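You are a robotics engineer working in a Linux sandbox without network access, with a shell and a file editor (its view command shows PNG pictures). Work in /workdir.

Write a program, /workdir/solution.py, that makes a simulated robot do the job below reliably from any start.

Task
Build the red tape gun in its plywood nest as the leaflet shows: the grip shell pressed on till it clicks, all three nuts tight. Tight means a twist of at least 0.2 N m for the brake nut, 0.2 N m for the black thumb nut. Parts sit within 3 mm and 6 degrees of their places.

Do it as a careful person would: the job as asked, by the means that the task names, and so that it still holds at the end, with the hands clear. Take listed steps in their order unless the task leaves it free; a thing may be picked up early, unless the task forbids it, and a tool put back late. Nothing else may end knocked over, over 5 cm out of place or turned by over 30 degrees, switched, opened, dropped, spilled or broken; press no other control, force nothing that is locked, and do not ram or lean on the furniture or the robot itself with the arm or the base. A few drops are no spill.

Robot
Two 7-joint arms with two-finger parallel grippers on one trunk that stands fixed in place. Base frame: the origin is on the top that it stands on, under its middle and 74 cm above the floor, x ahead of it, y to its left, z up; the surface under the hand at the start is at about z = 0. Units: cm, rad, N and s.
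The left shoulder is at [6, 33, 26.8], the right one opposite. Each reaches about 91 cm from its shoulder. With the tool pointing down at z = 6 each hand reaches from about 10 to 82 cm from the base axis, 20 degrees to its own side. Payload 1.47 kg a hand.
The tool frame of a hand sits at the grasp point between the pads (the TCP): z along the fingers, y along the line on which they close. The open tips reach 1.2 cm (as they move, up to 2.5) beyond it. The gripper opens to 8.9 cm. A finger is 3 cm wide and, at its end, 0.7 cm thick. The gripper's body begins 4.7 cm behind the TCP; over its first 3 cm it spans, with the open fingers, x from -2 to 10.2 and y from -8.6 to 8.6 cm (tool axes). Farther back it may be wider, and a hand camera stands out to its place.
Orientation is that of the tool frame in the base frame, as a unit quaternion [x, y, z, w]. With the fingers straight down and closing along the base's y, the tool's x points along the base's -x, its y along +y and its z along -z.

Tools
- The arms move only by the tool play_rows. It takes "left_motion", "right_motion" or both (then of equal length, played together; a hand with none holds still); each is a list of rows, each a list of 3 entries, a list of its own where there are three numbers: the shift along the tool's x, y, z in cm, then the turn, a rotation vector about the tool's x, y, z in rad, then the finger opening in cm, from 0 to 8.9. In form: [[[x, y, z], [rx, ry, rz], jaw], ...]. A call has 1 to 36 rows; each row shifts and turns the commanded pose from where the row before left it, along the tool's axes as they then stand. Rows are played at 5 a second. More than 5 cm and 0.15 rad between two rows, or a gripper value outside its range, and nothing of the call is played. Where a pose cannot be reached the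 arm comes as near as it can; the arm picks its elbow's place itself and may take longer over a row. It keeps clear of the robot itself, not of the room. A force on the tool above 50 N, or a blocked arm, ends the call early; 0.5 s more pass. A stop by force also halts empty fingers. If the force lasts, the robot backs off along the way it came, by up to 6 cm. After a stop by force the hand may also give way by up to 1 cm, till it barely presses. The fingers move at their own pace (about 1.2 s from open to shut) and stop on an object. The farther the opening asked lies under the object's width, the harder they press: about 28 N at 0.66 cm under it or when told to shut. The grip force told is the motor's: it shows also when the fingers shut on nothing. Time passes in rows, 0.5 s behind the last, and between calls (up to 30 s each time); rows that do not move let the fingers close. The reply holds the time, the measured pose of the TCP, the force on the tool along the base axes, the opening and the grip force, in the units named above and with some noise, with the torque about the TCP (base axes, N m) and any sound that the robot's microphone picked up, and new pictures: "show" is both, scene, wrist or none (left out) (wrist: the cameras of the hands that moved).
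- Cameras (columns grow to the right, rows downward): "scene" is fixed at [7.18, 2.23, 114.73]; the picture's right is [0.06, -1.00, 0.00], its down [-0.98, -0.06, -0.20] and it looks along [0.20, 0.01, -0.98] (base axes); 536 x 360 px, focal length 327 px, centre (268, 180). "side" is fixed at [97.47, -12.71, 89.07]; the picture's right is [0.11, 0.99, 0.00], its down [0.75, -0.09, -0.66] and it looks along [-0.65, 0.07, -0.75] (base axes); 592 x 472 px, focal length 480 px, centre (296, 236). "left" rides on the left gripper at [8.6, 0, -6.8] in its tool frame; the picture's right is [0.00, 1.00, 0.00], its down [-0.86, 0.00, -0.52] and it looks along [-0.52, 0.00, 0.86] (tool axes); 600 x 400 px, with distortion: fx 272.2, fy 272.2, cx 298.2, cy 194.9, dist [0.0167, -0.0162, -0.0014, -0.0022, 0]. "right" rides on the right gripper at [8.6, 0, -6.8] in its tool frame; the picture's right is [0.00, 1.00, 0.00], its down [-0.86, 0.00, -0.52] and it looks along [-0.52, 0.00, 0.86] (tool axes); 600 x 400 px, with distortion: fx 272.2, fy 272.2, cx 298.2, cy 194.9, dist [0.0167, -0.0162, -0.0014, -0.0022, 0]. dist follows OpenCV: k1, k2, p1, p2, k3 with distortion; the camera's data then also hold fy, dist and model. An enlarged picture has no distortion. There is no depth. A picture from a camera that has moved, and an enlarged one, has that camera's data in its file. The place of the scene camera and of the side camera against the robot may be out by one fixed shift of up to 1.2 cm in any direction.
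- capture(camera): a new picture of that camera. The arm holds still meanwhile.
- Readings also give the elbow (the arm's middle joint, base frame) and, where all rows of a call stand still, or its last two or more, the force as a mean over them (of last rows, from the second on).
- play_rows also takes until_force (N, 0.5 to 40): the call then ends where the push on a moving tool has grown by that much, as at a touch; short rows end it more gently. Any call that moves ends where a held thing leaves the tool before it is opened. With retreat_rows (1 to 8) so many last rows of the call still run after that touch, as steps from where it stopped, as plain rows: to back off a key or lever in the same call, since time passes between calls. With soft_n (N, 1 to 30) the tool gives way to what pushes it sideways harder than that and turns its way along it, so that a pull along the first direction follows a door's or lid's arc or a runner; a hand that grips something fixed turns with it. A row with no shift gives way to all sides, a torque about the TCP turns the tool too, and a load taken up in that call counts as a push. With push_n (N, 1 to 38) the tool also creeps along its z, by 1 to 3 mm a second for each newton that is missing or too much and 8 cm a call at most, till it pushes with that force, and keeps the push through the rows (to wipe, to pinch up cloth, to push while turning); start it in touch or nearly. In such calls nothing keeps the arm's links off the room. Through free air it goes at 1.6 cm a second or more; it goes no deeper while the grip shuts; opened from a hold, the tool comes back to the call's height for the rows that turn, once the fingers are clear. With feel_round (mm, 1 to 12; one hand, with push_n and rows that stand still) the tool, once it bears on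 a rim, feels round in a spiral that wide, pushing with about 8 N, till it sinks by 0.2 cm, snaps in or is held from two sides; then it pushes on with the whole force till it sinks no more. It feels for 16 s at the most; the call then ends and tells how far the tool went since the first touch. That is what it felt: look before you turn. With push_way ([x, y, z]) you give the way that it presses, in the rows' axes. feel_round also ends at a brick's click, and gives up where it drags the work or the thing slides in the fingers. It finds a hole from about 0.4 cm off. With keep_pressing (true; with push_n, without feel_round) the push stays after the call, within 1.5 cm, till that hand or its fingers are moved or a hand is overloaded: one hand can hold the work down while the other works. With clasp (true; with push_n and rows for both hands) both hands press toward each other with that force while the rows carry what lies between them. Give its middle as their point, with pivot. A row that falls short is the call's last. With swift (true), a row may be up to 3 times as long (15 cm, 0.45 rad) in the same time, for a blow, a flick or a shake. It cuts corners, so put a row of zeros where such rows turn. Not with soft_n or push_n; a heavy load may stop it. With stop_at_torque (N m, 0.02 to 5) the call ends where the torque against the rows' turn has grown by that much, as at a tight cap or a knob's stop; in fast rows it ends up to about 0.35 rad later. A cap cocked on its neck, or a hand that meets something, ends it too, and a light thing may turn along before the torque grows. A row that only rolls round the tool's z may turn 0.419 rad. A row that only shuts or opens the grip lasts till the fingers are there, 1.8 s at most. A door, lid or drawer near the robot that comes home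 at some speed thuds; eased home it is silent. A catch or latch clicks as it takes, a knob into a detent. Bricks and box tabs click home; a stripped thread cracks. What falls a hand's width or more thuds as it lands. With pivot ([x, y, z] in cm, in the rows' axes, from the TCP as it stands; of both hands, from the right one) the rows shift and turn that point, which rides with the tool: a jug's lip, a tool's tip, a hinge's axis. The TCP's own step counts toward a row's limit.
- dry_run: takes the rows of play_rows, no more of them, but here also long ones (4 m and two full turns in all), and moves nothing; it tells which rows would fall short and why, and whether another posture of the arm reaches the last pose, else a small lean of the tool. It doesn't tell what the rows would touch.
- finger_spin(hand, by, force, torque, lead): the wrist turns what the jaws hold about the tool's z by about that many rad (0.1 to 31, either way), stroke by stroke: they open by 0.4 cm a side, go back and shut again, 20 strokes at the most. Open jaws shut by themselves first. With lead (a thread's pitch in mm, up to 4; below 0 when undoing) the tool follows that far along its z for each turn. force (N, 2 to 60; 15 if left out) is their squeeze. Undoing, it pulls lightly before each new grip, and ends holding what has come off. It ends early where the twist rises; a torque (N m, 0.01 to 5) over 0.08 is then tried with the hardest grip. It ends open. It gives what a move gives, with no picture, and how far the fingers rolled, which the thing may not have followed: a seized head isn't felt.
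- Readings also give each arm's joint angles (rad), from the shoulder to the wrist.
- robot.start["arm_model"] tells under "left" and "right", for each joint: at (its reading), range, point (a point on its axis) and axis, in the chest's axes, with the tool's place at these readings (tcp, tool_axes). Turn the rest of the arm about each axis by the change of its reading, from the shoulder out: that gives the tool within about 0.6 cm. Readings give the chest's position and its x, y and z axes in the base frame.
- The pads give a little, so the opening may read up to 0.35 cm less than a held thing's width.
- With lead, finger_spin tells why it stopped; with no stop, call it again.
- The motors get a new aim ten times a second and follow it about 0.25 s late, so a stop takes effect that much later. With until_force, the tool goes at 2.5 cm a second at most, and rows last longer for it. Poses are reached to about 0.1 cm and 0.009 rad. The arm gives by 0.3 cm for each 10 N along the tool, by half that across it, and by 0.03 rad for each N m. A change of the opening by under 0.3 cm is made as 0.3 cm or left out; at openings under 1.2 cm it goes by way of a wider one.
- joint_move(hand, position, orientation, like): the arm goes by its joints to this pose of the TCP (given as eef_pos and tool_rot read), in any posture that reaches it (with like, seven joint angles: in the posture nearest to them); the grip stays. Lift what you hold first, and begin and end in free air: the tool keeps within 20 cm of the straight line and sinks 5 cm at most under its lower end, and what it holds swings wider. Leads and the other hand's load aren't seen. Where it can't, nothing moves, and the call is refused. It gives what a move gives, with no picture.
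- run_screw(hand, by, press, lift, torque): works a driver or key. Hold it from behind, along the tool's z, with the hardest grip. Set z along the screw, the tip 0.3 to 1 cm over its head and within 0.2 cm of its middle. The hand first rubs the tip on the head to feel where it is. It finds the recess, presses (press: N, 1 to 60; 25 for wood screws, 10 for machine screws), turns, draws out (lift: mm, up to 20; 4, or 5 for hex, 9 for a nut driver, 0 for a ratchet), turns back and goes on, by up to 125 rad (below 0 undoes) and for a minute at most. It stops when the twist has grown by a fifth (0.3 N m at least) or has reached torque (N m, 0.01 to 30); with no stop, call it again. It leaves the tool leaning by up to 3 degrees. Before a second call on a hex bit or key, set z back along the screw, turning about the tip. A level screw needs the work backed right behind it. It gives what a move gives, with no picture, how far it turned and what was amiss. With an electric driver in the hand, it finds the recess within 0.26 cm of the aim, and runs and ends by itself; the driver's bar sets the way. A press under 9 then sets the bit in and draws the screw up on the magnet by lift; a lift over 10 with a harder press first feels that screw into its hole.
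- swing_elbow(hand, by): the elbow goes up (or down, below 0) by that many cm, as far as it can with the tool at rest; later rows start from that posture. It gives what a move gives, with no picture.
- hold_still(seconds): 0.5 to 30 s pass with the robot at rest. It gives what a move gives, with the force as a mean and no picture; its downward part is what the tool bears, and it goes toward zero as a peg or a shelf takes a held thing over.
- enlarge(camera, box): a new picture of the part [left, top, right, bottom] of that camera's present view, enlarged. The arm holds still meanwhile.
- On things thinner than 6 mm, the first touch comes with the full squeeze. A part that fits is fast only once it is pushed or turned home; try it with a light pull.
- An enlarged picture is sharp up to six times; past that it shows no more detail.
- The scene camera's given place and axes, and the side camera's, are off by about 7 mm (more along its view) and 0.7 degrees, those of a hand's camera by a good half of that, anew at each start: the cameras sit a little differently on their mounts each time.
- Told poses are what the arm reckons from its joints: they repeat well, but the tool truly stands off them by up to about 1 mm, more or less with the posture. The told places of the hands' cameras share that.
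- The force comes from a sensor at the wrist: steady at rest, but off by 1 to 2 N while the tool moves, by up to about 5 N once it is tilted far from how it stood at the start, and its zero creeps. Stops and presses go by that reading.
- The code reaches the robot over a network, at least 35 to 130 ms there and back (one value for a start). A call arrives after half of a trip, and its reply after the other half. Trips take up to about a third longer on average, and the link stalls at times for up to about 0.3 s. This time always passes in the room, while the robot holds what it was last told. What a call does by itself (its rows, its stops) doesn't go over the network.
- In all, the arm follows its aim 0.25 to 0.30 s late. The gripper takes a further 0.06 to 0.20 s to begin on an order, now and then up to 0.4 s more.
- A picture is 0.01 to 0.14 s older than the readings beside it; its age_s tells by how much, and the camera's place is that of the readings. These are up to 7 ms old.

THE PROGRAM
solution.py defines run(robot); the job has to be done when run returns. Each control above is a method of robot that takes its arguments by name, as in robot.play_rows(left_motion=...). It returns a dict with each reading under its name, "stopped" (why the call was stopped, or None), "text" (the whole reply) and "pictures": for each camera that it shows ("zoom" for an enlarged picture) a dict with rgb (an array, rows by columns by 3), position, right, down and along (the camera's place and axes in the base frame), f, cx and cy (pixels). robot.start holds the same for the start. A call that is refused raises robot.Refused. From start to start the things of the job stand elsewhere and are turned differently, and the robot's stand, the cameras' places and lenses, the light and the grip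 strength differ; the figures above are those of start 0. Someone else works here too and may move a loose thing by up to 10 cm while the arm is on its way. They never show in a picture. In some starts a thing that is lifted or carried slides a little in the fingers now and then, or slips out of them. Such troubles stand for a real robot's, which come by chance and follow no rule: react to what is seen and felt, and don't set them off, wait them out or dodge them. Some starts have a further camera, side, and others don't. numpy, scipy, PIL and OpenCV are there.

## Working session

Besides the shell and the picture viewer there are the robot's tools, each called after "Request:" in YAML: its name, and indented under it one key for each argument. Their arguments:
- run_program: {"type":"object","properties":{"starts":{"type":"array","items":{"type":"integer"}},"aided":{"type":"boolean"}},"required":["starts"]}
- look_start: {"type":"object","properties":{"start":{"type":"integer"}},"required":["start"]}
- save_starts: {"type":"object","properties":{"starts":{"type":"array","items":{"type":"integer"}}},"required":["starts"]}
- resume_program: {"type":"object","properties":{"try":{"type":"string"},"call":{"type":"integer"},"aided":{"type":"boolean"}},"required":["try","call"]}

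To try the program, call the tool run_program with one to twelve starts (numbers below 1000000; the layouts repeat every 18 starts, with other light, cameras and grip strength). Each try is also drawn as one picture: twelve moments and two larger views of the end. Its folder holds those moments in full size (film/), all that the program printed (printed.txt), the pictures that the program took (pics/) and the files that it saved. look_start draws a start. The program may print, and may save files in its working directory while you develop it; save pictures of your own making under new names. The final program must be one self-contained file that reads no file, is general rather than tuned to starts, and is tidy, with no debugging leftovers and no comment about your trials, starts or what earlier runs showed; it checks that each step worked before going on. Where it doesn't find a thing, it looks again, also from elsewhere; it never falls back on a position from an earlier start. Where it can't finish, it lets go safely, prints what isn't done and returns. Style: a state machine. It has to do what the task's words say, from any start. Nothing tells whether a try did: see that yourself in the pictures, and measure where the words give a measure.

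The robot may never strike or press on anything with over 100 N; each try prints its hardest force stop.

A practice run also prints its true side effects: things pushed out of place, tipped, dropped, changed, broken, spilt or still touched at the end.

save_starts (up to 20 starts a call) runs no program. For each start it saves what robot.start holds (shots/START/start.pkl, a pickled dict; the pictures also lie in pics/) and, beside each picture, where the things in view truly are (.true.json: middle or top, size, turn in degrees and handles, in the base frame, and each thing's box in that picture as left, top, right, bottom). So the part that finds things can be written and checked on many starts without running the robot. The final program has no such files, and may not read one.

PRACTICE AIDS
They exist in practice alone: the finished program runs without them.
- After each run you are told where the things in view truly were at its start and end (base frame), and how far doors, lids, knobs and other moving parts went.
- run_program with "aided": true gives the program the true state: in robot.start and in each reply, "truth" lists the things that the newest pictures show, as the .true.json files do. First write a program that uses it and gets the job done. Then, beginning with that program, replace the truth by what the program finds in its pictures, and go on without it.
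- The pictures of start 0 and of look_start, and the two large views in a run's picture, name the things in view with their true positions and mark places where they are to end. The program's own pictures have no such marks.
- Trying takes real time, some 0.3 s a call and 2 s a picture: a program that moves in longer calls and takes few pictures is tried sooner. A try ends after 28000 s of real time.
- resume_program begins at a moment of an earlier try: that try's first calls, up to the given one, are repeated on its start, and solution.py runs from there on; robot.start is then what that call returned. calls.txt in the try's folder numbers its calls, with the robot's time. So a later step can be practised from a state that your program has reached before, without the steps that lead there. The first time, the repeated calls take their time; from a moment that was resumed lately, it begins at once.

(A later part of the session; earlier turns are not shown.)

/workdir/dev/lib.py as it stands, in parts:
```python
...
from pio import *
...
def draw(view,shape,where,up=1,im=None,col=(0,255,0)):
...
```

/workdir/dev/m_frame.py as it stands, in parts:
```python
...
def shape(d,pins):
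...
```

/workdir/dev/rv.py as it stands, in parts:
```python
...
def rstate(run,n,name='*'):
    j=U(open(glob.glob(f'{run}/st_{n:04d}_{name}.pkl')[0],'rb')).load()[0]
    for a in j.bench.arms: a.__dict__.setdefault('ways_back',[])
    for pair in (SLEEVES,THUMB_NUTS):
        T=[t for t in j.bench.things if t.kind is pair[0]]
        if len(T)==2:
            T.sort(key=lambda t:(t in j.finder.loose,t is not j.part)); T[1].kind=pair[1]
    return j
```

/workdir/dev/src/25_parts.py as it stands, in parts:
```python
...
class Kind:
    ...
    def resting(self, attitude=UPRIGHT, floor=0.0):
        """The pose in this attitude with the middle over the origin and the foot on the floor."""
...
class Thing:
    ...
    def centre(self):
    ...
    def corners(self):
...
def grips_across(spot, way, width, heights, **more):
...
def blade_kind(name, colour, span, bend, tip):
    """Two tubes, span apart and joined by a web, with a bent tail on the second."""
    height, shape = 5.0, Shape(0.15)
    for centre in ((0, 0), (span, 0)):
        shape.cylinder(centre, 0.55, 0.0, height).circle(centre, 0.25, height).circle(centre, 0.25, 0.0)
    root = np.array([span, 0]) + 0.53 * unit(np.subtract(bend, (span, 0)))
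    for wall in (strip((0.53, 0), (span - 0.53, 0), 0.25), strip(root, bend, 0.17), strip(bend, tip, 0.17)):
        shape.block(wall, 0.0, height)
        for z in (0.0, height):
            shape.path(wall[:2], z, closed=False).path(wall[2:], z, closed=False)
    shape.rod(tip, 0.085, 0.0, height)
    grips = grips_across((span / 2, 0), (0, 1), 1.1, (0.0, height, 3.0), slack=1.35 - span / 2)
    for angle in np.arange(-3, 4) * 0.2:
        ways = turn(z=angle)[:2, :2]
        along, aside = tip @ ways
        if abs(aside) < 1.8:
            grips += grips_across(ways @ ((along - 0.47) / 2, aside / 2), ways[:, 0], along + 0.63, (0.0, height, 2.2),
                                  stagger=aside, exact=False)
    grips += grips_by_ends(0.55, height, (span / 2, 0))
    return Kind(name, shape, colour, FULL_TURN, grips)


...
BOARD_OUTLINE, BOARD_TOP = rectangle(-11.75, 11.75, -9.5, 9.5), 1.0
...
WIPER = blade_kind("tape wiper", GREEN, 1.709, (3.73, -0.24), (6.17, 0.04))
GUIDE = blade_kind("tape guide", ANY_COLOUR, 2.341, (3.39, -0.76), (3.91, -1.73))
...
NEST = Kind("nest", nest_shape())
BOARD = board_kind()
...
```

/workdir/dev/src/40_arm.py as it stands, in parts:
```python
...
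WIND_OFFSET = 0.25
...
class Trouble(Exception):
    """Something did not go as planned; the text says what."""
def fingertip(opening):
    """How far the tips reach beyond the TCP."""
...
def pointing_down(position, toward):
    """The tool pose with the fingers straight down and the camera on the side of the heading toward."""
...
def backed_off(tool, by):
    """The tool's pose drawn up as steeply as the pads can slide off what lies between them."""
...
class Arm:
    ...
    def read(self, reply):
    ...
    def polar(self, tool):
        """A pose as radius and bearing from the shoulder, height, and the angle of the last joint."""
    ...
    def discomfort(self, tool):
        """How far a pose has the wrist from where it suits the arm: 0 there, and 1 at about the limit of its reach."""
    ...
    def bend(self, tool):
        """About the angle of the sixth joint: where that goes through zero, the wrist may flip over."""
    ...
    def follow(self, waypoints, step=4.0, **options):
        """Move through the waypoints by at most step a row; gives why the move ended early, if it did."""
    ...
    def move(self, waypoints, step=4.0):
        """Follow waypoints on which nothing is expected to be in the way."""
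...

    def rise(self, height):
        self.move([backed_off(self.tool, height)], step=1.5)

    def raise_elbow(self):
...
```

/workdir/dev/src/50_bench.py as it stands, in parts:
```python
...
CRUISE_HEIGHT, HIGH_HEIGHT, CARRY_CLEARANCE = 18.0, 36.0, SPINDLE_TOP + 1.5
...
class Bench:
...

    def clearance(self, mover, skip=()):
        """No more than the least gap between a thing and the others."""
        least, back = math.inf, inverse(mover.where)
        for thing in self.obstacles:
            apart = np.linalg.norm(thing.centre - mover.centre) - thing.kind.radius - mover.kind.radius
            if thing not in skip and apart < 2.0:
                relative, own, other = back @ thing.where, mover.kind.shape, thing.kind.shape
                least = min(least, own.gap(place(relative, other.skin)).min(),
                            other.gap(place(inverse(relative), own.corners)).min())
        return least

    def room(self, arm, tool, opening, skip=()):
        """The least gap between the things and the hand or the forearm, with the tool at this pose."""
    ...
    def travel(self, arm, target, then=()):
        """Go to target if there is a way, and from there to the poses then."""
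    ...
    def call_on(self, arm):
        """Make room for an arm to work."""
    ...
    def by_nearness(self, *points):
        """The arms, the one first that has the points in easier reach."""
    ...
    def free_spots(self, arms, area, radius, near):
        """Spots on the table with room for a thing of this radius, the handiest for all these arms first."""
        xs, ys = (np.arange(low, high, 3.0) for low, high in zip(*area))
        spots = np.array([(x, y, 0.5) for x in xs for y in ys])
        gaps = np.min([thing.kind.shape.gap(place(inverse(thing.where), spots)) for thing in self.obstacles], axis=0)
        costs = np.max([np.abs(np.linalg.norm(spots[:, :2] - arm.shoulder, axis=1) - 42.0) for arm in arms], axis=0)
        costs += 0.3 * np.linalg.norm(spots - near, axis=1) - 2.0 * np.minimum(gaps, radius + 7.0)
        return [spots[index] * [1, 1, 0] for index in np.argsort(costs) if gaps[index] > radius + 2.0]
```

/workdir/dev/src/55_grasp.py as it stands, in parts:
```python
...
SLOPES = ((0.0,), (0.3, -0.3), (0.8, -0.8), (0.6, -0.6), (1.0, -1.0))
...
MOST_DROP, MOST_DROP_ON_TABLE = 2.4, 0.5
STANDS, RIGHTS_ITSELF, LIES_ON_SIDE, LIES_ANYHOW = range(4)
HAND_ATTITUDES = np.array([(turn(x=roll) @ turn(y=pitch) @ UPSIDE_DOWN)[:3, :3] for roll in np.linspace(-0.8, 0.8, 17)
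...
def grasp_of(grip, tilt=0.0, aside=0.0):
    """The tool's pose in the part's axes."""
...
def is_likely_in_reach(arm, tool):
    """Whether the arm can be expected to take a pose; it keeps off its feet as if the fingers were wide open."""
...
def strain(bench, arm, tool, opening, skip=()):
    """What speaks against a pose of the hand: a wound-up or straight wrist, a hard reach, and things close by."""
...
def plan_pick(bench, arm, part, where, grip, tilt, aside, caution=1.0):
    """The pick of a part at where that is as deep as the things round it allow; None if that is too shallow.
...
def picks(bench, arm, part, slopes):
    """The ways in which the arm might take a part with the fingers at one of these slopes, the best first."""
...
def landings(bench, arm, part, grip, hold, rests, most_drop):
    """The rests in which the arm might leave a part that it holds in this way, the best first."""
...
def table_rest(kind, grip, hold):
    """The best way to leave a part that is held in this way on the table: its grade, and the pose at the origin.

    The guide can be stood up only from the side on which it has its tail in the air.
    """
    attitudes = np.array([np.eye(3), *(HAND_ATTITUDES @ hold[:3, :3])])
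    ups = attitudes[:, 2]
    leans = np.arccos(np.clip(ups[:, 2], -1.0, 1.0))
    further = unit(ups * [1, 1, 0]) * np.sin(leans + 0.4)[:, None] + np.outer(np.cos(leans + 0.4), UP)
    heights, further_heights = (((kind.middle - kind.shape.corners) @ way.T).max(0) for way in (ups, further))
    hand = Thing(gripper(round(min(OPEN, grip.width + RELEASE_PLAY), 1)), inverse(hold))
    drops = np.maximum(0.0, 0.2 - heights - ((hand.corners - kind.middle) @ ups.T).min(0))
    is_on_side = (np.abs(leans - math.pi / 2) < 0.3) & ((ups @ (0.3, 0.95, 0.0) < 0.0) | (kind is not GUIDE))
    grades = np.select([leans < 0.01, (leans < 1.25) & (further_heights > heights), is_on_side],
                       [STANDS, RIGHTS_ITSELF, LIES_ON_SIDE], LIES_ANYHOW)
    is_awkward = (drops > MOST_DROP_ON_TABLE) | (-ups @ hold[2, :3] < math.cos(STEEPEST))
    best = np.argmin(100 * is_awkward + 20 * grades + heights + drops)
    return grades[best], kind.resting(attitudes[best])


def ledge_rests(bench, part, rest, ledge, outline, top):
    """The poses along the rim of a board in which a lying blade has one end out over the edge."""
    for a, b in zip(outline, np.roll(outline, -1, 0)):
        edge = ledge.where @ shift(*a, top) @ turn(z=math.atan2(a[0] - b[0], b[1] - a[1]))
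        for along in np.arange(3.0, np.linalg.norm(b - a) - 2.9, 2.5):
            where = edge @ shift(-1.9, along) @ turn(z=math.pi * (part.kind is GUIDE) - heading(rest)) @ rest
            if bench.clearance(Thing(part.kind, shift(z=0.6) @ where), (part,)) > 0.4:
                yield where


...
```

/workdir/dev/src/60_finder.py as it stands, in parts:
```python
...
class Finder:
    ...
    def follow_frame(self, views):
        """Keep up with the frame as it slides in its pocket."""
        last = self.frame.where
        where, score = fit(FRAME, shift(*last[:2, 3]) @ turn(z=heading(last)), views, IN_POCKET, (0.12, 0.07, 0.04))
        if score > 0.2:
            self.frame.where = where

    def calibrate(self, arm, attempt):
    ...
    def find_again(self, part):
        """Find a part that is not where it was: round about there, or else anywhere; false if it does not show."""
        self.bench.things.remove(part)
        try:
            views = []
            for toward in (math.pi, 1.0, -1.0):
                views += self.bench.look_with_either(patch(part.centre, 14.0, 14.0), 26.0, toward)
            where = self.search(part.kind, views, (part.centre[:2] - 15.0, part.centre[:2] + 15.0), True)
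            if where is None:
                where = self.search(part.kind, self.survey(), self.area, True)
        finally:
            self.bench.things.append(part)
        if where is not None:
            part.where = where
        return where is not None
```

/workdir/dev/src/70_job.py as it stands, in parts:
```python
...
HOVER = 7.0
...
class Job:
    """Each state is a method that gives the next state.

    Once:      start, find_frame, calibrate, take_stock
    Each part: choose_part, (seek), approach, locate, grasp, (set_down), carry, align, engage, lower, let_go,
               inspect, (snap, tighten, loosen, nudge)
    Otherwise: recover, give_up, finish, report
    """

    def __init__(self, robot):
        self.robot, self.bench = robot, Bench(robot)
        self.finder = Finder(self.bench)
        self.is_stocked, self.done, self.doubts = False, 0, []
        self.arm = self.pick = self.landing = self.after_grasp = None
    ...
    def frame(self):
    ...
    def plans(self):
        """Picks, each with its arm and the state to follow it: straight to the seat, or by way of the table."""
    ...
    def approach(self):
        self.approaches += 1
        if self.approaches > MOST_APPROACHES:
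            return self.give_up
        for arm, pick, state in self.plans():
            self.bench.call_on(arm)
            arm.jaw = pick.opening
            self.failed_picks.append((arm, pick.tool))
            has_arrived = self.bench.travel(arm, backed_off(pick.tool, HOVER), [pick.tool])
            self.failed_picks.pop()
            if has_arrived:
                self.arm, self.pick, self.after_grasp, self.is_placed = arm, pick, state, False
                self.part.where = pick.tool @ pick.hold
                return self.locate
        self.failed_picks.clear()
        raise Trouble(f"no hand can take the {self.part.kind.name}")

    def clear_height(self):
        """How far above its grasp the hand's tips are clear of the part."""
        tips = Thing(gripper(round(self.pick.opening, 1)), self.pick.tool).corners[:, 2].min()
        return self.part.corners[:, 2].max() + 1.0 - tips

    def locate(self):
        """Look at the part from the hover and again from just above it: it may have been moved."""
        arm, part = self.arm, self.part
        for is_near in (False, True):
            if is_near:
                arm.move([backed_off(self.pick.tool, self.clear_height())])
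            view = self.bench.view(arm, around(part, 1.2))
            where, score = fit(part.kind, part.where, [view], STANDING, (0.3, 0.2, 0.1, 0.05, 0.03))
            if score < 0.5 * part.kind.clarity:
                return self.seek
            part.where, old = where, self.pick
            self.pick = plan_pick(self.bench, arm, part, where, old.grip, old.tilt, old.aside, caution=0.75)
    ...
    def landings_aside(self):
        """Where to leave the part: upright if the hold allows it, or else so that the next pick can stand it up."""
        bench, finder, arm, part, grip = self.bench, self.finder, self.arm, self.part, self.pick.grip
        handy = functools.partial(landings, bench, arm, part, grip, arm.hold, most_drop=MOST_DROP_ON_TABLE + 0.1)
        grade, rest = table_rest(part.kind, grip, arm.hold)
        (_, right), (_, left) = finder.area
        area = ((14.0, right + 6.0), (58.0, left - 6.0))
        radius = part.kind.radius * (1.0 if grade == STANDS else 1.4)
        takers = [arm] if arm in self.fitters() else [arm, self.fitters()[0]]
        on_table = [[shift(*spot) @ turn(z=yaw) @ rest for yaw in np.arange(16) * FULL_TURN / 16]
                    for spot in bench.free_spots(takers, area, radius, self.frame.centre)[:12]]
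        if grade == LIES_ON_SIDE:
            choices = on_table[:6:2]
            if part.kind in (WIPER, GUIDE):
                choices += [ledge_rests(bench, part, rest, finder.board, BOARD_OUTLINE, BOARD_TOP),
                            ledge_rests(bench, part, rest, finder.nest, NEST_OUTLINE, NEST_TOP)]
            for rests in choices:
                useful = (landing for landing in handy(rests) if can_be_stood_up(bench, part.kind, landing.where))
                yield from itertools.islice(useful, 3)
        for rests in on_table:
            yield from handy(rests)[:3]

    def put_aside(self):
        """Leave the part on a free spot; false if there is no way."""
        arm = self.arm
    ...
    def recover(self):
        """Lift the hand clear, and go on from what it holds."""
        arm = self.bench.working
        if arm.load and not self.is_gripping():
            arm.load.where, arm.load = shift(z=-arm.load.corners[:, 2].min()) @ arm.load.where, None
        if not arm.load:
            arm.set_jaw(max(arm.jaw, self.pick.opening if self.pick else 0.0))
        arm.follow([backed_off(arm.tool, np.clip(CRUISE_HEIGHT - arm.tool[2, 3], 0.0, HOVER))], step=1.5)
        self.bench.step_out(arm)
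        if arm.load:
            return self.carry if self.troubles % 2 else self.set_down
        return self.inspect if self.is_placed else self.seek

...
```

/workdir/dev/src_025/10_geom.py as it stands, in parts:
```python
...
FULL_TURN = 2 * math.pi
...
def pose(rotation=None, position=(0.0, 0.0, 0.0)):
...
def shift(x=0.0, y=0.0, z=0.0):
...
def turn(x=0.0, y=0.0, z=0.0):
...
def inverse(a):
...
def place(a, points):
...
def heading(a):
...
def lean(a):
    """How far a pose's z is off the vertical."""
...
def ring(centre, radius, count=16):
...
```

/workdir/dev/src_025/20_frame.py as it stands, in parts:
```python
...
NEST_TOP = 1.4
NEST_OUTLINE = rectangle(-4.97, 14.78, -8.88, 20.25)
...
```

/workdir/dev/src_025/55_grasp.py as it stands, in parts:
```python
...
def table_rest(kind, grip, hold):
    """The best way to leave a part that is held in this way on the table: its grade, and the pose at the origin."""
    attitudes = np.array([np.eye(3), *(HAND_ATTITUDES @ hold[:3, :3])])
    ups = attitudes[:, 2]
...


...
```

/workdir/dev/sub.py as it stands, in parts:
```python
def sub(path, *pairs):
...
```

```bash
cd /workdir/dev; cp -r src src_026; cat sub.py; cat > /tmp/e1.py <<'E'
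from sub import sub
sub('src/55_grasp.py',
('''def ledge_rests(bench, part, rest, ledge, outline, top):
    """The poses along the rim of a board in which a lying blade has one end out over the edge."""
    for a, b in zip(outline, np.roll(outline, -1, 0)):
        edge = ledge.where @ shift(*a, top) @ turn(z=math.atan2(a[0] - b[0], b[1] - a[1]))
        for along in np.arange(3.0, np.linalg.norm(b - a) - 2.9, 2.5):
            where = edge @ shift(-1.9, along) @ turn(z=math.pi * (part.kind is GUIDE) - heading(rest)) @ rest
            if bench.clearance(Thing(part.kind, shift(z=0.6) @ where), (part,)) > 0.4:
                yield where
''','''def rests_on_corners(kind, rest, ledge):
    """The poses across the corners of a board in which a lying blade has both its ends in the air."""
    outline, top = LEDGES[ledge.kind]
    top_end, balance = math.atan2(rest[1, 2], rest[0, 2]), 0.28 * kind.middle[0]
    for corner in outline:
        outward = math.atan2(*np.sign(corner[::-1]))
        for askew in (0.0, 0.3, -0.3):
            spot = ledge.where @ shift(*corner, top) @ turn(z=outward) @ shift(-1.8)
            yield spot @ turn(z=askew - top_end) @ rest @ shift(balance)


def rests_on_edges(kind, rest, ledge):
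    """The poses along the rim of a board in which a lying blade has one end out over the edge."""
    outline, top = LEDGES[ledge.kind]
    for a, b in zip(outline, np.roll(outline, -1, 0)):
        edge = ledge.where @ shift(*a, top) @ turn(z=math.atan2(a[0] - b[0], b[1] - a[1]))
        for along in np.arange(3.0, np.linalg.norm(b - a) - 2.9, 2.5):
            yield edge @ shift(-1.9, along) @ turn(z=math.pi * (kind is GUIDE) - heading(rest)) @ rest
'''),
('''STANDS, RIGHTS_ITSELF''','''LEDGES = {BOARD: (BOARD_OUTLINE, BOARD_TOP), NEST: (NEST_OUTLINE, NEST_TOP)}
STANDS, RIGHTS_ITSELF'''))
E
PYTHONPATH=. python /tmp/e1.py
cat > t_corner.py <<'E'
exec(open('/workdir/dev/rv.py').read())
import time
RUNS={'1':'020_start1 195','3':'020_start3 321','8':'020_start8 225','16':'023_start16 196','6':'023_start6 198','7':'023_start7 162','9':'023_start9 176','13':'024_start13 203','14':'024_start14 176','10':'025_start10 189','2':'025_start2 282','4':'025_start4 221','5':'025_start5 213','0':'026_start0 123','11':'026_start11 198','12':'026_start12 417','15':'026_start15 170'}
def state(L):
    r,n=RUNS[L].split(); return rstate('/workdir/runs/'+r,int(n),'choose_part')
if __name__=='__main__':
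  for L in sys.argv[1:]:
    j=state(L); b=j.bench
    for kind,att in ((WIPER,turn(x=math.pi/2)@turn(z=-.09)),(WIPER,turn(x=-math.pi/2)@turn(z=.09)),(GUIDE,turn(x=-math.pi/2))):
        part=[t for t in b.things if t.kind is kind][0]; b.things.remove(part)
        rest=kind.resting(att); out=[]; t=time.time()
        for ledge in (j.finder.nest,j.finder.board):
            for i,w in enumerate(rests_on_corners(kind,rest,ledge)):
                if b.clearance(Thing(kind,shift(z=.6)@w))<0.4: out.append(' x '); continue
                P=[p.overlap for a in b.arms for p in picks(b,a,Thing(kind,w),SLOPES[2]) if table_rest(kind,p.grip,p.hold)[0]==STANDS and a.bend(p.tool)>0]
                out.append(f'{max(P):.1f}' if P else ' - ')
                if i%3==2: out.append('|')
        print(L,kind.name[5:],rest[2,:3].round(1),' '.join(out),f'{time.time()-t:.0f}s',flush=True); b.things.append(part)
E
cd ..; (python dev/t_corner.py 0 15 12 > /tmp/a.txt 2>&1 &) ; python dev/t_corner.py 11 6 7; sleep 5; cat /tmp/a.txt
```

```text
def sub(path, *pairs):
    path='/workdir/dev/'+path
    s=open(path).read()
    for a,b in pairs:
        assert s.count(a)==1,(path,a,s.count(a))
        s=s.replace(a,b)
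    open(path,'w').write(s)
Traceback (most recent call last):
  File "/workdir/dev/t_corner.py", line 13, in <module>
    for i,w in enumerate(rests_on_corners(kind,rest,ledge)):
                         ^^^^^^^^^^^^^^^^
NameError: name 'rests_on_corners' is not definedTraceback (most recent call last):
  File "/tmp/e1.py", line 2, in <module>
    sub('src/55_grasp.py',
    ~~~^^^^^^^^^^^^^^^^^^^
    ('''def ledge_rests(bench, part, rest, ledge, outline, top):
    ^^^^^^^^^^^^^^^^^^^^^^^^^^^^^^^^^^^^^^^^^^^^^^^^^^^^^^^^^^^^
    ...<26 lines>...
    ('''STANDS, RIGHTS_ITSELF''','''LEDGES = {BOARD: (BOARD_OUTLINE, BOARD_TOP), NEST: (NEST_OUTLINE, NEST_TOP)}
    ^^^^^^^^^^^^^^^^^^^^^^^^^^^^^^^^^^^^^^^^^^^^^^^^^^^^^^^^^^^^^^^^^^^^^^^^^^^^^^^^^^^^^^^^^^^^^^^^^^^^^^^^^^^^
    STANDS, RIGHTS_ITSELF'''))
    ^^^^^^^^^^^^^^^^^^^^^^^^^^
  File "/workdir/dev/sub.py", line 5, in sub
    assert s.count(a)==1,(path,a,s.count(a))
           ^^^^^^^^^^^^^
AssertionError: ('/workdir/dev/src/55_grasp.py', 'STANDS, RIGHTS_ITSELF', 2)
Traceback (most recent call last):
  File "/workdir/dev/t_corner.py", line 13, in <module>
    for i,w in enumerate(rests_on_corners(kind,rest,ledge)):
                         ^^^^^^^^^^^^^^^^
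NameError: name 'rests_on_corners' is not defined
```

```bash
cd /workdir/dev; sed -i "s/^('''STANDS, RIGHTS_ITSELF''','''LEDGES/('''STANDS, RIGHTS_ITSELF, LIES_ON_SIDE, LIES_ANYHOW = ''','''LEDGES/; s/^STANDS, RIGHTS_ITSELF'''))/STANDS, RIGHTS_ITSELF, LIES_ON_SIDE, LIES_ANYHOW = '''))/" /tmp/e1.py; PYTHONPATH=. python /tmp/e1.py; cd ..; (python dev/t_corner.py 0 15 12 > /tmp/a.txt 2>&1 &) ; python dev/t_corner.py 11 6 7; sleep 5; cat /tmp/a.txt
```

```text
11 wiper [-0.1  1.   0. ]  -   -   -  |  -   -   -  |  -  1.2  -  |  -   -   -  |  x   x   x   x   x   x   x   x   x   x   x   x  11s
11 wiper [-0.1 -1.   0. ]  -   -   -  | 1.4  -  2.1 |  -   -   -  |  -   -   x   x   x   x   x   x   x   x   x   x   x   x   x  11s
11 guide [ 0. -1.  0.]  -  2.0  -  |  -   -  0.7 | 1.0 2.0  -  |  -   -   -  |  x   x   x   x   x   x   x   x   x   x   x   x  14s
0 wiper [-0.1  1.   0. ]  -   -   -  |  -   -   -  |  -  2.2  -  |  -   -   -  |  x   x   x   x   x   x   x   x   x   x   x   x  14s
0 wiper [-0.1 -1.   0. ]  -   -   -  |  -  1.7  -  |  -   -   -  | 2.1 1.4  x   x   x   x   x   x   x   x   x   x   x   x   x  13sTraceback (most recent call last):
  File "/workdir/dev/t_corner.py", line 15, in <module>
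    P=[p.overlap for a in b.arms for p in picks(b,a,Thing(kind,w),SLOPES[2]) if table_rest(kind,p.grip,p.hold)[0]==STANDS and a.bend(p.tool)>0]
                                          ~~~~~^^^^^^^^^^^^^^^^^^^^^^^^^^^^^
  File "/workdir/dev/src/55_grasp.py", line 115, in picks
    pick = plan_pick(bench, arm, part, where, grip, math.atan2(-ups[0], -ups[2]) + slope, share * grip.slack)
  File "/workdir/dev/src/55_grasp.py", line 85, in plan_pick
    if not is_likely_in_reach(arm, backed_off(tool, 1.0)):
           ~~~~~~~~~~~~~~~~~~^^^^^^^^^^^^^^^^^^^^^^^^^^^^
  File "/workdir/dev/src/55_grasp.py", line 53, in is_likely_in_reach
    if math.pi - lean(tool) > STEEPEST or abs(arm.polar(tool)[3]) > 2.85 or arm.discomfort(tool) > 1.0:
                                              ~~~~~~~~~^^^^^^
  File "/workdir/dev/src/40_arm.py", line 80, in polar
    wind = wrap(self.side * (heading(tool) - bearing) + self.wind_offset)
                                                        ^^^^^^^^^^^^^^^^
AttributeError: 'Arm' object has no attribute 'wind_offset'
```

```bash
cd /workdir; python - <<'E'
s=open('dev/rv.py').read()
s=s.replace("for a in j.bench.arms: a.__dict__.setdefault('ways_back',[])","for a in j.bench.arms: a.__dict__.setdefault('ways_back',[]); a.__dict__.setdefault('wind_offset',WIND_OFFSET); a.__dict__.setdefault('is_flipped',False)")
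open('dev/rv.py','w').write(s)
E
cat > /tmp/d.py <<'E'
import sys; sys.argv=['x']
exec(open('/workdir/dev/t_corner.py').read())
j=state('11'); b=j.bench; kind=WIPER
part=[t for t in b.things if t.kind is kind][0]; b.things.remove(part)
rest=kind.resting(turn(x=math.pi/2)@turn(z=-.09)); print(rest[2,:3], 'lowest idx',place(rest,kind.shape.corners)[:,2].min(), place(rest,[(0,0,0),(1.709,0,0),(6.17,.04,0)])[:,2])
for i,w in enumerate(rests_on_corners(kind,rest,j.finder.nest)):
    if i%3: continue
    print('corner',place(w,kind.middle).round(1),'top dir',w[:3,2].round(2))
    for a in b.arms:
        for g in kind.grips:
            if abs(g.width-6.8)>0.01: continue
            ups=(w@g.axes)[2,:3]
            for slope in (0.8,-0.8):
                tilt=math.atan2(-ups[0],-ups[2])+slope
                tool=w@grasp_of(g,tilt,0)
                if (tool[:3,2]@w[:3,2])>0: continue
                p=plan_pick(b,a,Thing(kind,w),w,g,tilt,0)
                print('  ',a.hand,f'st={g.stagger:.2f} slope {slope} camz={tool[2,0]:.2f} lean={math.pi-lean(tool):.2f} wind={a.polar(tool)[3]:.2f} disc={a.discomfort(tool):.2f} bend={a.bend(tool):.2f} room={b.room(a,tool,8.0):.2f} reach={is_likely_in_reach(a,tool)}',p and (round(p.overlap,2),table_rest(kind,g,p.hold)[0]))
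E
python /tmp/d.py
```

```text
[-0.09   0.996  0.   ] lowest idx 0.0 [0.701 0.548 0.187]
corner [ 28.4 -10.8   1.8] top dir [-0.71 -0.71  0.  ]
   left st=0.04 slope 0.8 camz=0.71 lean=0.80 wind=2.07 disc=2.71 bend=1.32 room=-0.40 reach=False None
   left st=0.04 slope -0.8 camz=-0.71 lean=0.80 wind=-1.07 disc=2.71 bend=1.32 room=-2.37 reach=False None
   right st=0.04 slope 0.8 camz=0.71 lean=0.80 wind=0.34 disc=2.07 bend=-1.51 room=-0.40 reach=False None
   right st=0.04 slope -0.8 camz=-0.71 lean=0.80 wind=-2.81 disc=2.07 bend=-1.51 room=-2.37 reach=False None
corner [45.6 -9.8  1.8] top dir [ 0.71 -0.71  0.  ]
   left st=0.04 slope 0.8 camz=0.71 lean=0.80 wind=-2.95 disc=1.95 bend=2.12 room=-2.80 reach=False None
   left st=0.04 slope -0.8 camz=-0.71 lean=0.80 wind=0.19 disc=1.95 bend=2.12 room=-2.80 reach=False None
   right st=0.04 slope 0.8 camz=0.71 lean=0.80 wind=-1.51 disc=0.00 bend=1.21 room=-2.80 reach=True None
   right st=0.04 slope -0.8 camz=-0.71 lean=0.80 wind=1.63 disc=0.00 bend=1.21 room=-2.80 reach=True None
corner [44.5 16.8  1.8] top dir [0.71 0.71 0.  ]
   left st=0.04 slope 0.8 camz=0.71 lean=0.80 wind=-1.83 disc=0.00 bend=1.11 room=-2.55 reach=True None
   left st=0.04 slope -0.8 camz=-0.71 lean=0.80 wind=1.31 disc=0.00 bend=1.11 room=-2.37 reach=True None
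   right st=0.04 slope 0.8 camz=0.71 lean=0.80 wind=-2.67 disc=2.63 bend=2.13 room=-2.55 reach=False None
   right st=0.04 slope -0.8 camz=-0.71 lean=0.80 wind=0.47 disc=2.63 bend=2.13 room=-2.37 reach=False None
corner [27.3 15.7  1.8] top dir [-0.71  0.71  0.  ]
   left st=0.04 slope 0.8 camz=0.71 lean=0.80 wind=0.05 disc=2.75 bend=-1.78 room=-0.40 reach=False None
   left st=0.04 slope -0.8 camz=-0.71 lean=0.80 wind=-3.09 disc=2.75 bend=-1.78 room=-2.37 reach=False None
   right st=0.04 slope 0.8 camz=0.71 lean=0.80 wind=2.31 disc=3.92 bend=1.30 room=-0.40 reach=False None
   right st=0.04 slope -0.8 camz=-0.71 lean=0.80 wind=-0.83 disc=3.92 bend=1.30 room=-2.37 reach=False None
```

```bash
cd /workdir/dev; cat > /tmp/e2.py <<'E'
from sub import sub
s=open('src/55_grasp.py').read()
a=s.index('def rests_on_corners'); 
s=s[:a]+'''def leaning_rests(rest, ledge):
    """The poses along the rim of a board in which a lying blade has its foot on the table and leans on the edge."""
    outline, top = LEDGES[ledge.kind]
    leaning = turn(y=math.asin(top / 3.3)) @ shift(0.8) @ turn(z=math.pi - math.atan2(rest[1, 2], rest[0, 2])) @ rest
    for a, b in zip(outline, np.roll(outline, -1, 0)):
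        edge = ledge.where @ shift(*a, top) @ turn(z=math.atan2(a[0] - b[0], b[1] - a[1]))
        for along in np.arange(4.0, np.linalg.norm(b - a) - 3.9, 2.5):
            yield edge @ shift(y=along) @ leaning


def can_be_stood_up(bench, kind, where):
    """Whether one firm pick would do to get a part from this pose on to its foot."""
    return any(pick.overlap > 0.8 and arm.bend(pick.tool) > 0.0 and table_rest(kind, pick.grip, pick.hold)[0] == STANDS
               for slopes in SLOPES[1:3] for arm in bench.arms
               for pick in picks(bench, arm, Thing(kind, where), slopes))


def drags(bench, arm, part):
    """Ways to draw a part into the open with the shut fingers on its top: the tool's first and last pose."""
    top = (*part.centre[:2], part.corners[:, 2].max() + fingertip(0.0))
    tools = [pointing_down(top, toward) for toward in np.arange(12) * FULL_TURN / 12]
    for length, way in itertools.product((3, 6, 9), ring((0, 0), 1.0, 12)):
        moves = [shift(*(along * way)) for along in range(length + 1)]
        passing = [Thing(part.kind, shift(z=0.3) @ move @ part.where) for move in moves[1:]]
        with bench.without(part):
            if min(map(bench.clearance, passing)) < -0.05 or not any(
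                    picks(bench, taker, Thing(part.kind, moves[-2] @ part.where), SLOPES[0]) for taker in bench.arms):
                continue
            clear = [tool for tool in tools if all(
                is_likely_in_reach(arm, move @ tool) and bench.room(arm, move @ tool, 0.0) > 0.1 for move in moves)]
            clear.sort(key=lambda tool: strain(bench, arm, tool, 0.0))
        yield from ((tool, moves[-1] @ tool) for tool in clear[:2])
'''
open('src/55_grasp.py','w').write(s)
sub('src/55_grasp.py',
('''    """The best way to leave a part that is held in this way on the table: its grade, and the pose at the origin.

    The guide can be stood up only from the side on which it has its tail in the air.
    """
''','''    """The best way to leave a part that is held in this way on the table: its grade, and the pose at the origin."""
'''),
('''(np.abs(leans - math.pi / 2) < 0.3) & ((ups @ (0.3, 0.95, 0.0) < 0.0) | (kind is not GUIDE))''','''np.abs(leans - math.pi / 2) < 0.3'''))
sub('src/25_parts.py',
('''    for angle in np.arange(-3, 4) * 0.2:
        ways = turn(z=angle)[:2, :2]
        along, aside = tip @ ways
        if abs(aside) < 1.8:
            grips += grips_across(ways @ ((along - 0.47) / 2, aside / 2), ways[:, 0], along + 0.63, (0.0, height, 2.2),
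                                  stagger=aside, exact=False)
''','''    for angle, heights in itertools.product(np.arange(-3, 4) * 0.2, ((0.0, height, 2.2), (0.0, 3.6, 0.6))):
        ways = turn(z=angle)[:2, :2]
        along, aside = tip @ ways
        if abs(aside) < 1.3:
            grips += grips_across(ways @ ((along - 0.47) / 2, aside / 2), ways[:, 0], along + 0.63, heights,
                                  stagger=aside, exact=False)
'''))
sub('src/50_bench.py',
('''    def clearance(self, mover, skip=()):''','''    @contextlib.contextmanager
    def without(self, thing):
        """Leave a thing out of account for a while."""
        self.things.remove(thing)
        try:
            yield
        finally:
            self.things.append(thing)

    def clearance(self, mover, skip=()):'''),
('''        """Spots on the table with room for a thing of this radius, the handiest for all these arms first."""''',
'''        """Spots on the table: first those with ample room for this radius, the handiest for all these arms first."""'''),
('''        return [spots[index] * [1, 1, 0] for index in np.argsort(costs) if gaps[index] > radius + 2.0]''',
'''        costs += 8.0 * np.maximum(0.0, radius + 2.0 - gaps)
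        return [spots[index] * [1, 1, 0] for index in np.argsort(costs) if gaps[index] > 3.0]'''))
sub('src/60_finder.py',
('''        self.bench.things.remove(part)
        try:
            views = []''','''        with self.bench.without(part):
            views = []'''),
('''        finally:
            self.bench.things.append(part)
''',''),
('''        if score > 0.2:
            self.frame.where = where
''','''        if score < 0.14:
            raise Trouble("the frame does not show where it was")
        if score > 0.2:
            self.frame.where = where
'''))
sub('src/40_arm.py',
('''    def rise(self, height):
        self.move([backed_off(self.tool, height)], step=1.5)
''','''    def raised(self, height):
        """The tool's pose drawn up; with a load straight up, which does not pull on a pin."""
        return shift(z=height) @ self.tool if self.load else backed_off(self.tool, height)

    def rise(self, height):
        self.move([self.raised(height)], step=1.5)
'''))
sub('src/70_job.py',
('''(seek), approach, locate,''','''(seek), approach, (drag), locate,'''),
('''grasp, (set_down), carry, align, engage, lower, let_go,
               inspect,''','''grasp, (set_down), carry, align, engage, lower,
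               let_go, inspect,'''),
('''        self.failed_picks.clear()
        raise Trouble(f"no hand can take the {self.part.kind.name}")
''','''        self.failed_picks.clear()
        return self.drag

    def drag(self):
        """Draw a part that no hand can take into the open, with the fingertips on its top."""
        bench, part = self.bench, self.part
        for arm in bench.by_nearness(part.centre):
            for first, last in itertools.islice(drags(bench, arm, part), 6):
                bench.call_on(arm)
                arm.jaw = 0.0
                if bench.travel(arm, shift(z=2.0) @ first, [first, last]):
                    down = shift(z=part.centre[2] - part.corners[:, 2].max())
                    if arm.follow([down @ first], step=0.25, until_force=3.0):
                        arm.draw(last @ inverse(first))
                        part.where = last @ inverse(first) @ part.where
                    arm.rise(HOVER)
                    return self.seek
        raise Trouble(f"no hand can take the {part.kind.name}")
'''),
('''        handy = functools.partial(landings, bench, arm, part, grip, arm.hold, most_drop=MOST_DROP_ON_TABLE + 0.1)
        grade, rest''','''        grade, rest'''),
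('''        on_table = [[shift(*spot) @ turn(z=yaw) @ rest for yaw in np.arange(16) * FULL_TURN / 16]
                    for spot in bench.free_spots(takers, area, radius, self.frame.centre)[:12]]
        if grade == LIES_ON_SIDE:
            choices = on_table[:6:2]
            if part.kind in (WIPER, GUIDE):
                choices += [ledge_rests(bench, part, rest, finder.board, BOARD_OUTLINE, BOARD_TOP),
                            ledge_rests(bench, part, rest, finder.nest, NEST_OUTLINE, NEST_TOP)]
            for rests in choices:
                useful = (landing for landing in handy(rests) if can_be_stood_up(bench, part.kind, landing.where))
                yield from itertools.islice(useful, 3)
        for rests in on_table:
''','''        on_table = [[shift(*spot) @ turn(z=yaw) @ rest for yaw in np.arange(16) * FULL_TURN / 16]
                    for spot in bench.free_spots(takers, area, radius, self.frame.centre)[:24]]

        def handy(rests, ledge=None):
            clear = (where for where in rests if bench.clearance(Thing(part.kind, where), (part, ledge)) > 1.5)
            return landings(bench, arm, part, grip, arm.hold, clear, MOST_DROP_ON_TABLE + (0.4 if ledge else 0.1))

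        if grade == LIES_ON_SIDE:
            ledges = (finder.nest, finder.board) if part.kind in (WIPER, GUIDE) else ()
            choices = [(leaning_rests(rest, ledge), ledge) for ledge in ledges]
            for rests, ledge in choices + [(rests, None) for rests in on_table[:6:2]]:
                useful = (landing for landing in handy(rests, ledge) if can_be_stood_up(bench, part.kind, landing.where))
                yield from itertools.islice(useful, 3)
        for rests in on_table:
'''),
('''arm.follow([backed_off(arm.tool, np.clip(CRUISE_HEIGHT - arm.tool[2, 3], 0.0, HOVER))], step=1.5)''','''arm.follow([arm.raised(np.clip(CRUISE_HEIGHT - arm.tool[2, 3], 0.0, HOVER))], step=1.5)'''))
sub('src/40_arm.py',
('''    def raised(self, height):''','''    def draw(self, move):
        """Make a move on the level while the tips press down lightly."""
        self.follow([move @ self.tool], step=0.4, push_n=4.0, until_force=15.0)
        self.aim = self.tool

    def raised(self, height):'''))
E
PYTHONPATH=. python /tmp/e2.py
cat > t_lean.py <<'E'
exec(open('/workdir/dev/t_corner.py').read().split("if __name__")[0])
for L in sys.argv[1:]:
    j=state(L); b=j.bench
    for kind,att in ((WIPER,turn(x=math.pi/2)@turn(z=-.09)),(WIPER,turn(x=-math.pi/2)@turn(z=.09)),(GUIDE,turn(x=-math.pi/2)),(GUIDE,turn(x=math.pi/2)@turn(z=.3))):
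        part=[t for t in b.things if t.kind is kind][0]; home=part.where
        rest=kind.resting(att); t=time.time()
        part.where=shift(*b.free_spots(b.arms,((14,-20),(50,20)),5,j.frame.centre)[0])@rest; j.part=part; j.done=1 if kind is WIPER else 2
        arm,p,st=next(j.plans()); j.arm,j.pick=arm,p; arm.load,arm.hold=part,p.hold; part.where=shift(z=30)@part.where
        out=f'{L} {kind.name[5:]} {rest[2,:3].round(1)} first {arm.hand} w={p.grip.width:.1f} ov={p.overlap:.1f} g={table_rest(kind,p.grip,p.hold)[0]}'
        if table_rest(kind,p.grip,p.hold)[0]!=STANDS:
            l=next(j.landings_aside()); arm.load=None; part.where=l.where
            a2,p2,_=next(j.plans()); g,r2=table_rest(kind,p2.grip,p2.hold); t2=r2@inverse(p2.hold)
            out+=f' | {part.centre.round(1)} up={l.where[2,:3].round(2)} drop={l.drop:.2f} | {a2.hand} w={p2.grip.width:.2f} st={p2.grip.stagger:.1f} ov={p2.overlap:.1f} lean={math.pi-lean(p2.tool):.2f} g={g} down lean={math.pi-lean(t2):.2f} camz={t2[2,0]:.1f}'
        print(out,f'{time.time()-t:.0f}s',flush=True); arm.load=None; part.where=home
E
cd ..; (python dev/t_lean.py 0 15 12 > /tmp/a.txt 2>&1 &) ; python dev/t_lean.py 11 6 7; sleep 5; cat /tmp/a.txt
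```

```text
11 wiper [-0.1  1.   0. ] first right w=5.0 ov=1.0 g=2 | [25.6  6.1  1.5] up=[-0.08  0.9   0.42] drop=0.49 | right w=6.80 st=0.0 ov=1.0 lean=0.31 g=0 down lean=0.83 camz=-0.7 20s
11 wiper [-0.1 -1.   0. ] first right w=5.0 ov=1.0 g=2 | [ 35.5 -12.5   1.5] up=[-0.08 -0.9   0.42] drop=0.49 | right w=6.80 st=0.0 ov=0.9 lean=0.31 g=0 down lean=0.83 camz=0.7 20s
11 guide [ 0. -1.  0.] first right w=5.0 ov=1.0 g=2 | [ 35.5 -12.8   2.1] up=[-0.   -0.91  0.42] drop=0.57 | right w=4.91 st=-0.1 ov=1.0 lean=0.46 g=0 down lean=0.80 camz=0.7 16s
11 guide [0.3 1.  0. ] first right w=5.0 ov=1.0 g=2 | [25.6  3.6  1.5] up=[0.27 0.87 0.42] drop=0.20 | right w=4.91 st=-0.1 ov=0.8 lean=0.31 g=0 down lean=0.83 camz=-0.7 20s
6 wiper [-0.1  1.   0. ] first right w=5.0 ov=1.0 g=2 | [25.6 -6.4  1.5] up=[-0.08  0.9   0.42] drop=0.49 | right w=6.80 st=0.0 ov=1.0 lean=0.31 g=0 down lean=0.83 camz=0.7 16s
6 wiper [-0.1 -1.   0. ] first right w=5.0 ov=1.0 g=2 | [ 33.  -32.5   1.5] up=[-0.08 -0.9   0.42] drop=0.49 | right w=6.80 st=0.0 ov=0.9 lean=0.31 g=0 down lean=0.83 camz=-0.7 12s
6 guide [ 0. -1.  0.] first right w=5.0 ov=1.0 g=2 | [ 33.  -32.8   2.1] up=[-0.   -0.91  0.42] drop=0.57 | right w=4.91 st=-0.1 ov=1.0 lean=0.46 g=0 down lean=0.80 camz=-0.7 6s
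6 guide [0.3 1.  0. ] first right w=5.0 ov=1.0 g=2 | [25.6 -8.9  1.5] up=[0.27 0.87 0.42] drop=0.20 | right w=4.91 st=-0.1 ov=0.8 lean=0.31 g=0 down lean=0.83 camz=0.7 14s
7 wiper [-0.1  1.   0. ] first left w=5.0 ov=1.0 g=2 | [25.7  6.   1.5] up=[-0.08  0.9   0.42] drop=0.49 | left w=6.80 st=0.0 ov=1.0 lean=0.31 g=0 down lean=0.83 camz=-0.7 23s
7 wiper [-0.1 -1.   0. ] first left w=5.0 ov=1.0 g=2 | [25.7  3.5  1.5] up=[-0.08 -0.9   0.42] drop=0.49 | left w=6.80 st=0.0 ov=0.9 lean=0.31 g=0 down lean=0.83 camz=-0.7 24s
7 guide [ 0. -1.  0.] first left w=5.0 ov=1.0 g=2 | [25.4  3.5  2.1] up=[-0.   -0.91  0.42] drop=0.57 | left w=4.91 st=-0.1 ov=0.5 lean=0.46 g=0 down lean=0.80 camz=-0.7 18s
7 guide [0.3 1.  0. ] first left w=5.0 ov=1.0 g=2 | [25.6  3.5  1.5] up=[0.27 0.87 0.42] drop=0.20 | left w=4.91 st=-0.1 ov=1.4 lean=0.31 g=0 down lean=0.83 camz=0.7 24s
0 wiper [-0.1  1.   0. ] first right w=5.0 ov=1.0 g=2 | [ 33.  -27.5   1.5] up=[-0.08  0.9   0.42] drop=0.49 | right w=6.80 st=0.0 ov=1.0 lean=0.31 g=0 down lean=0.83 camz=-0.7 13s
0 wiper [-0.1 -1.   0. ] first right w=5.0 ov=1.0 g=2 | [ 30.5 -27.5   1.5] up=[-0.08 -0.9   0.42] drop=0.49 | right w=6.80 st=0.0 ov=0.9 lean=0.31 g=0 down lean=0.83 camz=-0.7 13s
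0 guide [ 0. -1.  0.] first right w=5.0 ov=1.0 g=2 | [ 35.5 -27.8   2.1] up=[-0.   -0.91  0.42] drop=0.57 | right w=4.91 st=-0.1 ov=1.0 lean=0.46 g=0 down lean=0.80 camz=-0.7 9s
0 guide [0.3 1.  0. ] first right w=5.0 ov=1.0 g=2 | [25.6 -8.9  1.5] up=[0.27 0.87 0.42] drop=0.20 | right w=4.91 st=-0.1 ov=0.8 lean=0.31 g=0 down lean=0.83 camz=-0.7 16s
15 wiper [-0.1  1.   0. ] first right w=5.0 ov=1.0 g=2 | [ 26.  -56.2   0.4] up=[-0.09  1.    0.  ] drop=0.00 | right w=5.00 st=0.0 ov=1.0 lean=0.00 g=2 down lean=0.00 camz=0.0 16s
15 wiper [-0.1 -1.   0. ] first right w=5.0 ov=1.0 g=2 | [ 32.9 -32.5   1.5] up=[-0.08 -0.9   0.42] drop=0.49 | right w=6.80 st=0.0 ov=0.9 lean=0.31 g=0 down lean=0.83 camz=-0.7 14s
15 guide [ 0. -1.  0.] first right w=5.0 ov=1.0 g=2 | [ 30.4 -32.8   2.1] up=[-0.   -0.91  0.42] drop=0.57 | right w=4.81 st=-0.9 ov=0.6 lean=0.35 g=0 down lean=0.82 camz=-0.7 9s
15 guide [0.3 1.  0. ] first right w=5.0 ov=1.0 g=2 | [43.7 19.   1.3] up=[0.28 0.91 0.3 ] drop=0.00 | left w=4.91 st=-0.1 ov=1.3 lean=0.31 g=0 down lean=0.96 camz=0.8 21s
12 wiper [-0.1  1.   0. ] first left w=5.0 ov=1.0 g=2 | [25.5  1.1  1.5] up=[-0.08  0.9   0.42] drop=0.49 | left w=6.80 st=0.0 ov=1.0 lean=0.31 g=0 down lean=0.83 camz=-0.7 16s
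12 wiper [-0.1 -1.   0. ] first left w=5.0 ov=1.0 g=2 | [25.5  1.1  1.5] up=[-0.08 -0.9   0.42] drop=0.49 | left w=6.80 st=0.0 ov=0.9 lean=0.31 g=0 down lean=0.83 camz=-0.7 23s
12 guide [ 0. -1.  0.] first left w=5.0 ov=1.0 g=2 | [25.2 -1.4  2.1] up=[-0.   -0.91  0.42] drop=0.57 | left w=4.91 st=-0.1 ov=0.5 lean=0.46 g=0 down lean=0.80 camz=-0.7 13s
12 guide [0.3 1.  0. ] first left w=5.0 ov=1.0 g=2 | [25.5  8.6  1.5] up=[0.27 0.87 0.42] drop=0.20 | left w=4.91 st=-0.1 ov=0.8 lean=0.31 g=0 down lean=0.83 camz=-0.7 31s
```

```bash
cd /workdir; cat > /tmp/d.py <<'E'
import sys; sys.argv=['x']
exec(open('/workdir/dev/t_corner.py').read().split("if __name__")[0])
j=state('0'); b=j.bench
for kind,att in ((WIPER,turn(x=math.pi/2)@turn(z=-.09)),(GUIDE,turn(x=-math.pi/2)),(GUIDE,turn(x=math.pi/2)@turn(z=.3))):
  part=[t for t in b.things if t.kind is kind][0]; home=part.where
  rest=kind.resting(att)
  for ledge,k in ((j.finder.nest,2),(j.finder.board,2)):
    W=list(leaning_rests(rest,ledge)); w=min(W,key=lambda w:np.linalg.norm(w[:2,3]-((33,-27) if ledge is j.finder.nest else (47,17)))); part.where=w
    print(kind.name,ledge.kind.name,part.centre.round(1),w[2,:3].round(2))
    for a in b.arms[1:] if ledge is j.finder.nest else b.arms[:1]:
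      for slope in (0,.15,.3,.6):
        P=[p for p in picks(b,a,part,(slope,-slope)) if not p.grip.exact and abs(p.grip.width-5.0)>0.01 and (slope==0 or p.tool[:3,2]@(w[:3,2]*[1,1,0])<0)]
        P.sort(key=lambda p:-p.overlap)
        print('   ',slope,[(round(float(p.overlap),1),round(float(p.grip.axes[2,3]),1),round(float(p.aside),1),round(float(p.grip.stagger),1),int(table_rest(kind,p.grip,p.hold)[0])) for p in P[:8:2]])
  part.where=home
E
python /tmp/d.py
```

```text
tape wiper nest [ 30.5 -27.5   1.5] [-0.08  0.9   0.42]
    0 [(2.6, 2.1, 0.5, 0.0, 1), (2.0, 2.1, 1.0, 0.0, 2), (1.3, 3.6, 0.0, 0.0, 1), (1.3, 3.6, 0.0, 0.0, 1)]
    0.15 [(1.9, 2.1, 0.5, 0.0, 1), (1.3, 3.6, 0.0, 0.0, 1), (1.0, 3.6, -1.0, 0.0, 1)]
    0.3 [(1.6, 2.1, 0.5, 0.0, 1), (1.0, 3.6, 0.0, 0.0, 0), (0.7, 3.6, -1.0, 0.0, 0)]
    0.6 []
tape wiper peg board [48.4 14.   1.2] [-0.09  0.95  0.3 ]
    0 [(2.3, 2.1, -0.5, 0.0, 1), (1.7, 2.1, -1.0, 0.0, 1), (1.7, 3.6, 1.0, 0.0, 1), (1.7, 3.6, 0.0, 0.0, 1)]
    0.15 [(1.4, 2.1, -1.0, 0.0, 1), (1.0, 3.6, 0.0, 0.0, 1), (1.0, 3.6, -0.5, 0.0, 1), (0.8, 3.6, -1.0, 0.0, 1)]
    0.3 [(1.4, 2.1, 0.5, 0.0, 1), (1.1, 2.1, -1.0, 0.0, 1), (0.8, 3.6, 0.5, 0.0, 0), (0.7, 3.6, 0.0, 0.0, 0)]
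    0.6 [(1.2, 2.1, 0.0, 0.0, 0), (0.7, 2.1, 1.0, 0.0, 1), (0.6, 3.6, -0.5, 0.0, 0), (0.6, 3.6, 0.5, 0.0, 0)]
tape guide nest [ 35.5 -27.8   2.1] [-0.   -0.91  0.42]
    0 [(2.0, 2.1, 1.0, -0.1, 2), (2.0, 2.1, -1.0, -0.1, 1), (1.7, 2.1, -0.5, -0.9, 1), (1.7, 2.1, 0.5, -0.9, 2)]
    0.15 [(1.7, 2.1, -0.5, -0.1, 0), (1.5, 2.1, 1.0, -0.1, 1), (1.4, 2.1, -0.5, -0.9, 1), (1.3, 3.6, 0.0, -0.1, 1)]
    0.3 [(1.6, 2.1, -0.5, -0.1, 0), (1.5, 2.1, 1.0, -0.1, 1), (1.1, 2.1, -0.5, -0.9, 0), (1.0, 3.6, 0.0, -0.1, 0)]
    0.6 [(1.2, 2.1, -1.0, -0.1, 0), (0.6, 2.1, -0.5, -0.9, 0)]
tape guide peg board [48.6 19.   1.9] [ 0.   -0.95  0.3 ]
    0 [(1.7, 2.1, -1.0, -0.1, 1), (1.5, 3.6, 0.0, -0.1, 1), (1.5, 3.6, 0.5, -0.1, 1), (1.5, 3.6, 1.0, -0.1, 1)]
    0.15 [(1.5, 2.1, -0.5, -0.1, 1), (1.1, 2.1, -0.5, -0.9, 1), (1.0, 3.6, 0.0, -0.1, 1), (1.0, 3.6, 0.5, -0.1, 1)]
    0.3 [(1.4, 2.1, 0.5, -0.1, 1), (1.1, 2.1, 1.0, -0.1, 1), (0.7, 3.6, -0.5, -0.1, 1), (0.7, 2.1, 0.5, -0.9, 1)]
    0.6 [(1.0, 2.1, 0.5, -0.1, 0), (0.6, 2.1, 0.0, -0.9, 0), (0.6, 2.1, 0.0, -0.1, 0)]
tape guide nest [ 30.5 -27.5   1.5] [0.27 0.87 0.42]
    0 [(1.8, 2.1, 1.0, -0.1, 2), (1.5, 3.6, 0.0, -0.1, 1), (1.5, 3.6, 0.0, -0.1, 1), (1.5, 3.6, 0.5, -0.1, 1)]
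    0.15 [(1.7, 2.1, 0.5, -0.1, 1), (1.1, 3.6, 0.0, -0.1, 1), (0.8, 3.6, -1.0, -0.1, 1)]
    0.3 [(1.4, 2.1, 0.5, -0.1, 1), (0.8, 3.6, 0.0, -0.1, 0), (0.6, 3.6, -1.0, -0.1, 0)]
    0.6 []
tape guide peg board [48.4 14.   1.2] [0.28 0.91 0.3 ]
    0 [(1.9, 2.1, -0.5, -0.1, 1), (1.4, 2.1, -1.0, -0.1, 1), (1.3, 3.6, 0.0, -0.1, 1), (1.3, 3.6, 0.5, -0.1, 1)]
    0.15 [(1.6, 2.1, -0.5, -0.1, 1), (0.8, 3.6, 0.0, -0.1, 1), (0.7, 3.6, -0.5, -0.1, 1)]
    0.3 [(1.1, 2.1, 0.5, -0.1, 1), (0.8, 2.1, -1.0, -0.1, 1), (0.6, 3.6, -0.5, -0.1, 1)]
    0.6 [(1.0, 2.1, 0.0, -0.1, 0), (0.5, 2.1, 1.0, -0.1, 1)]
```

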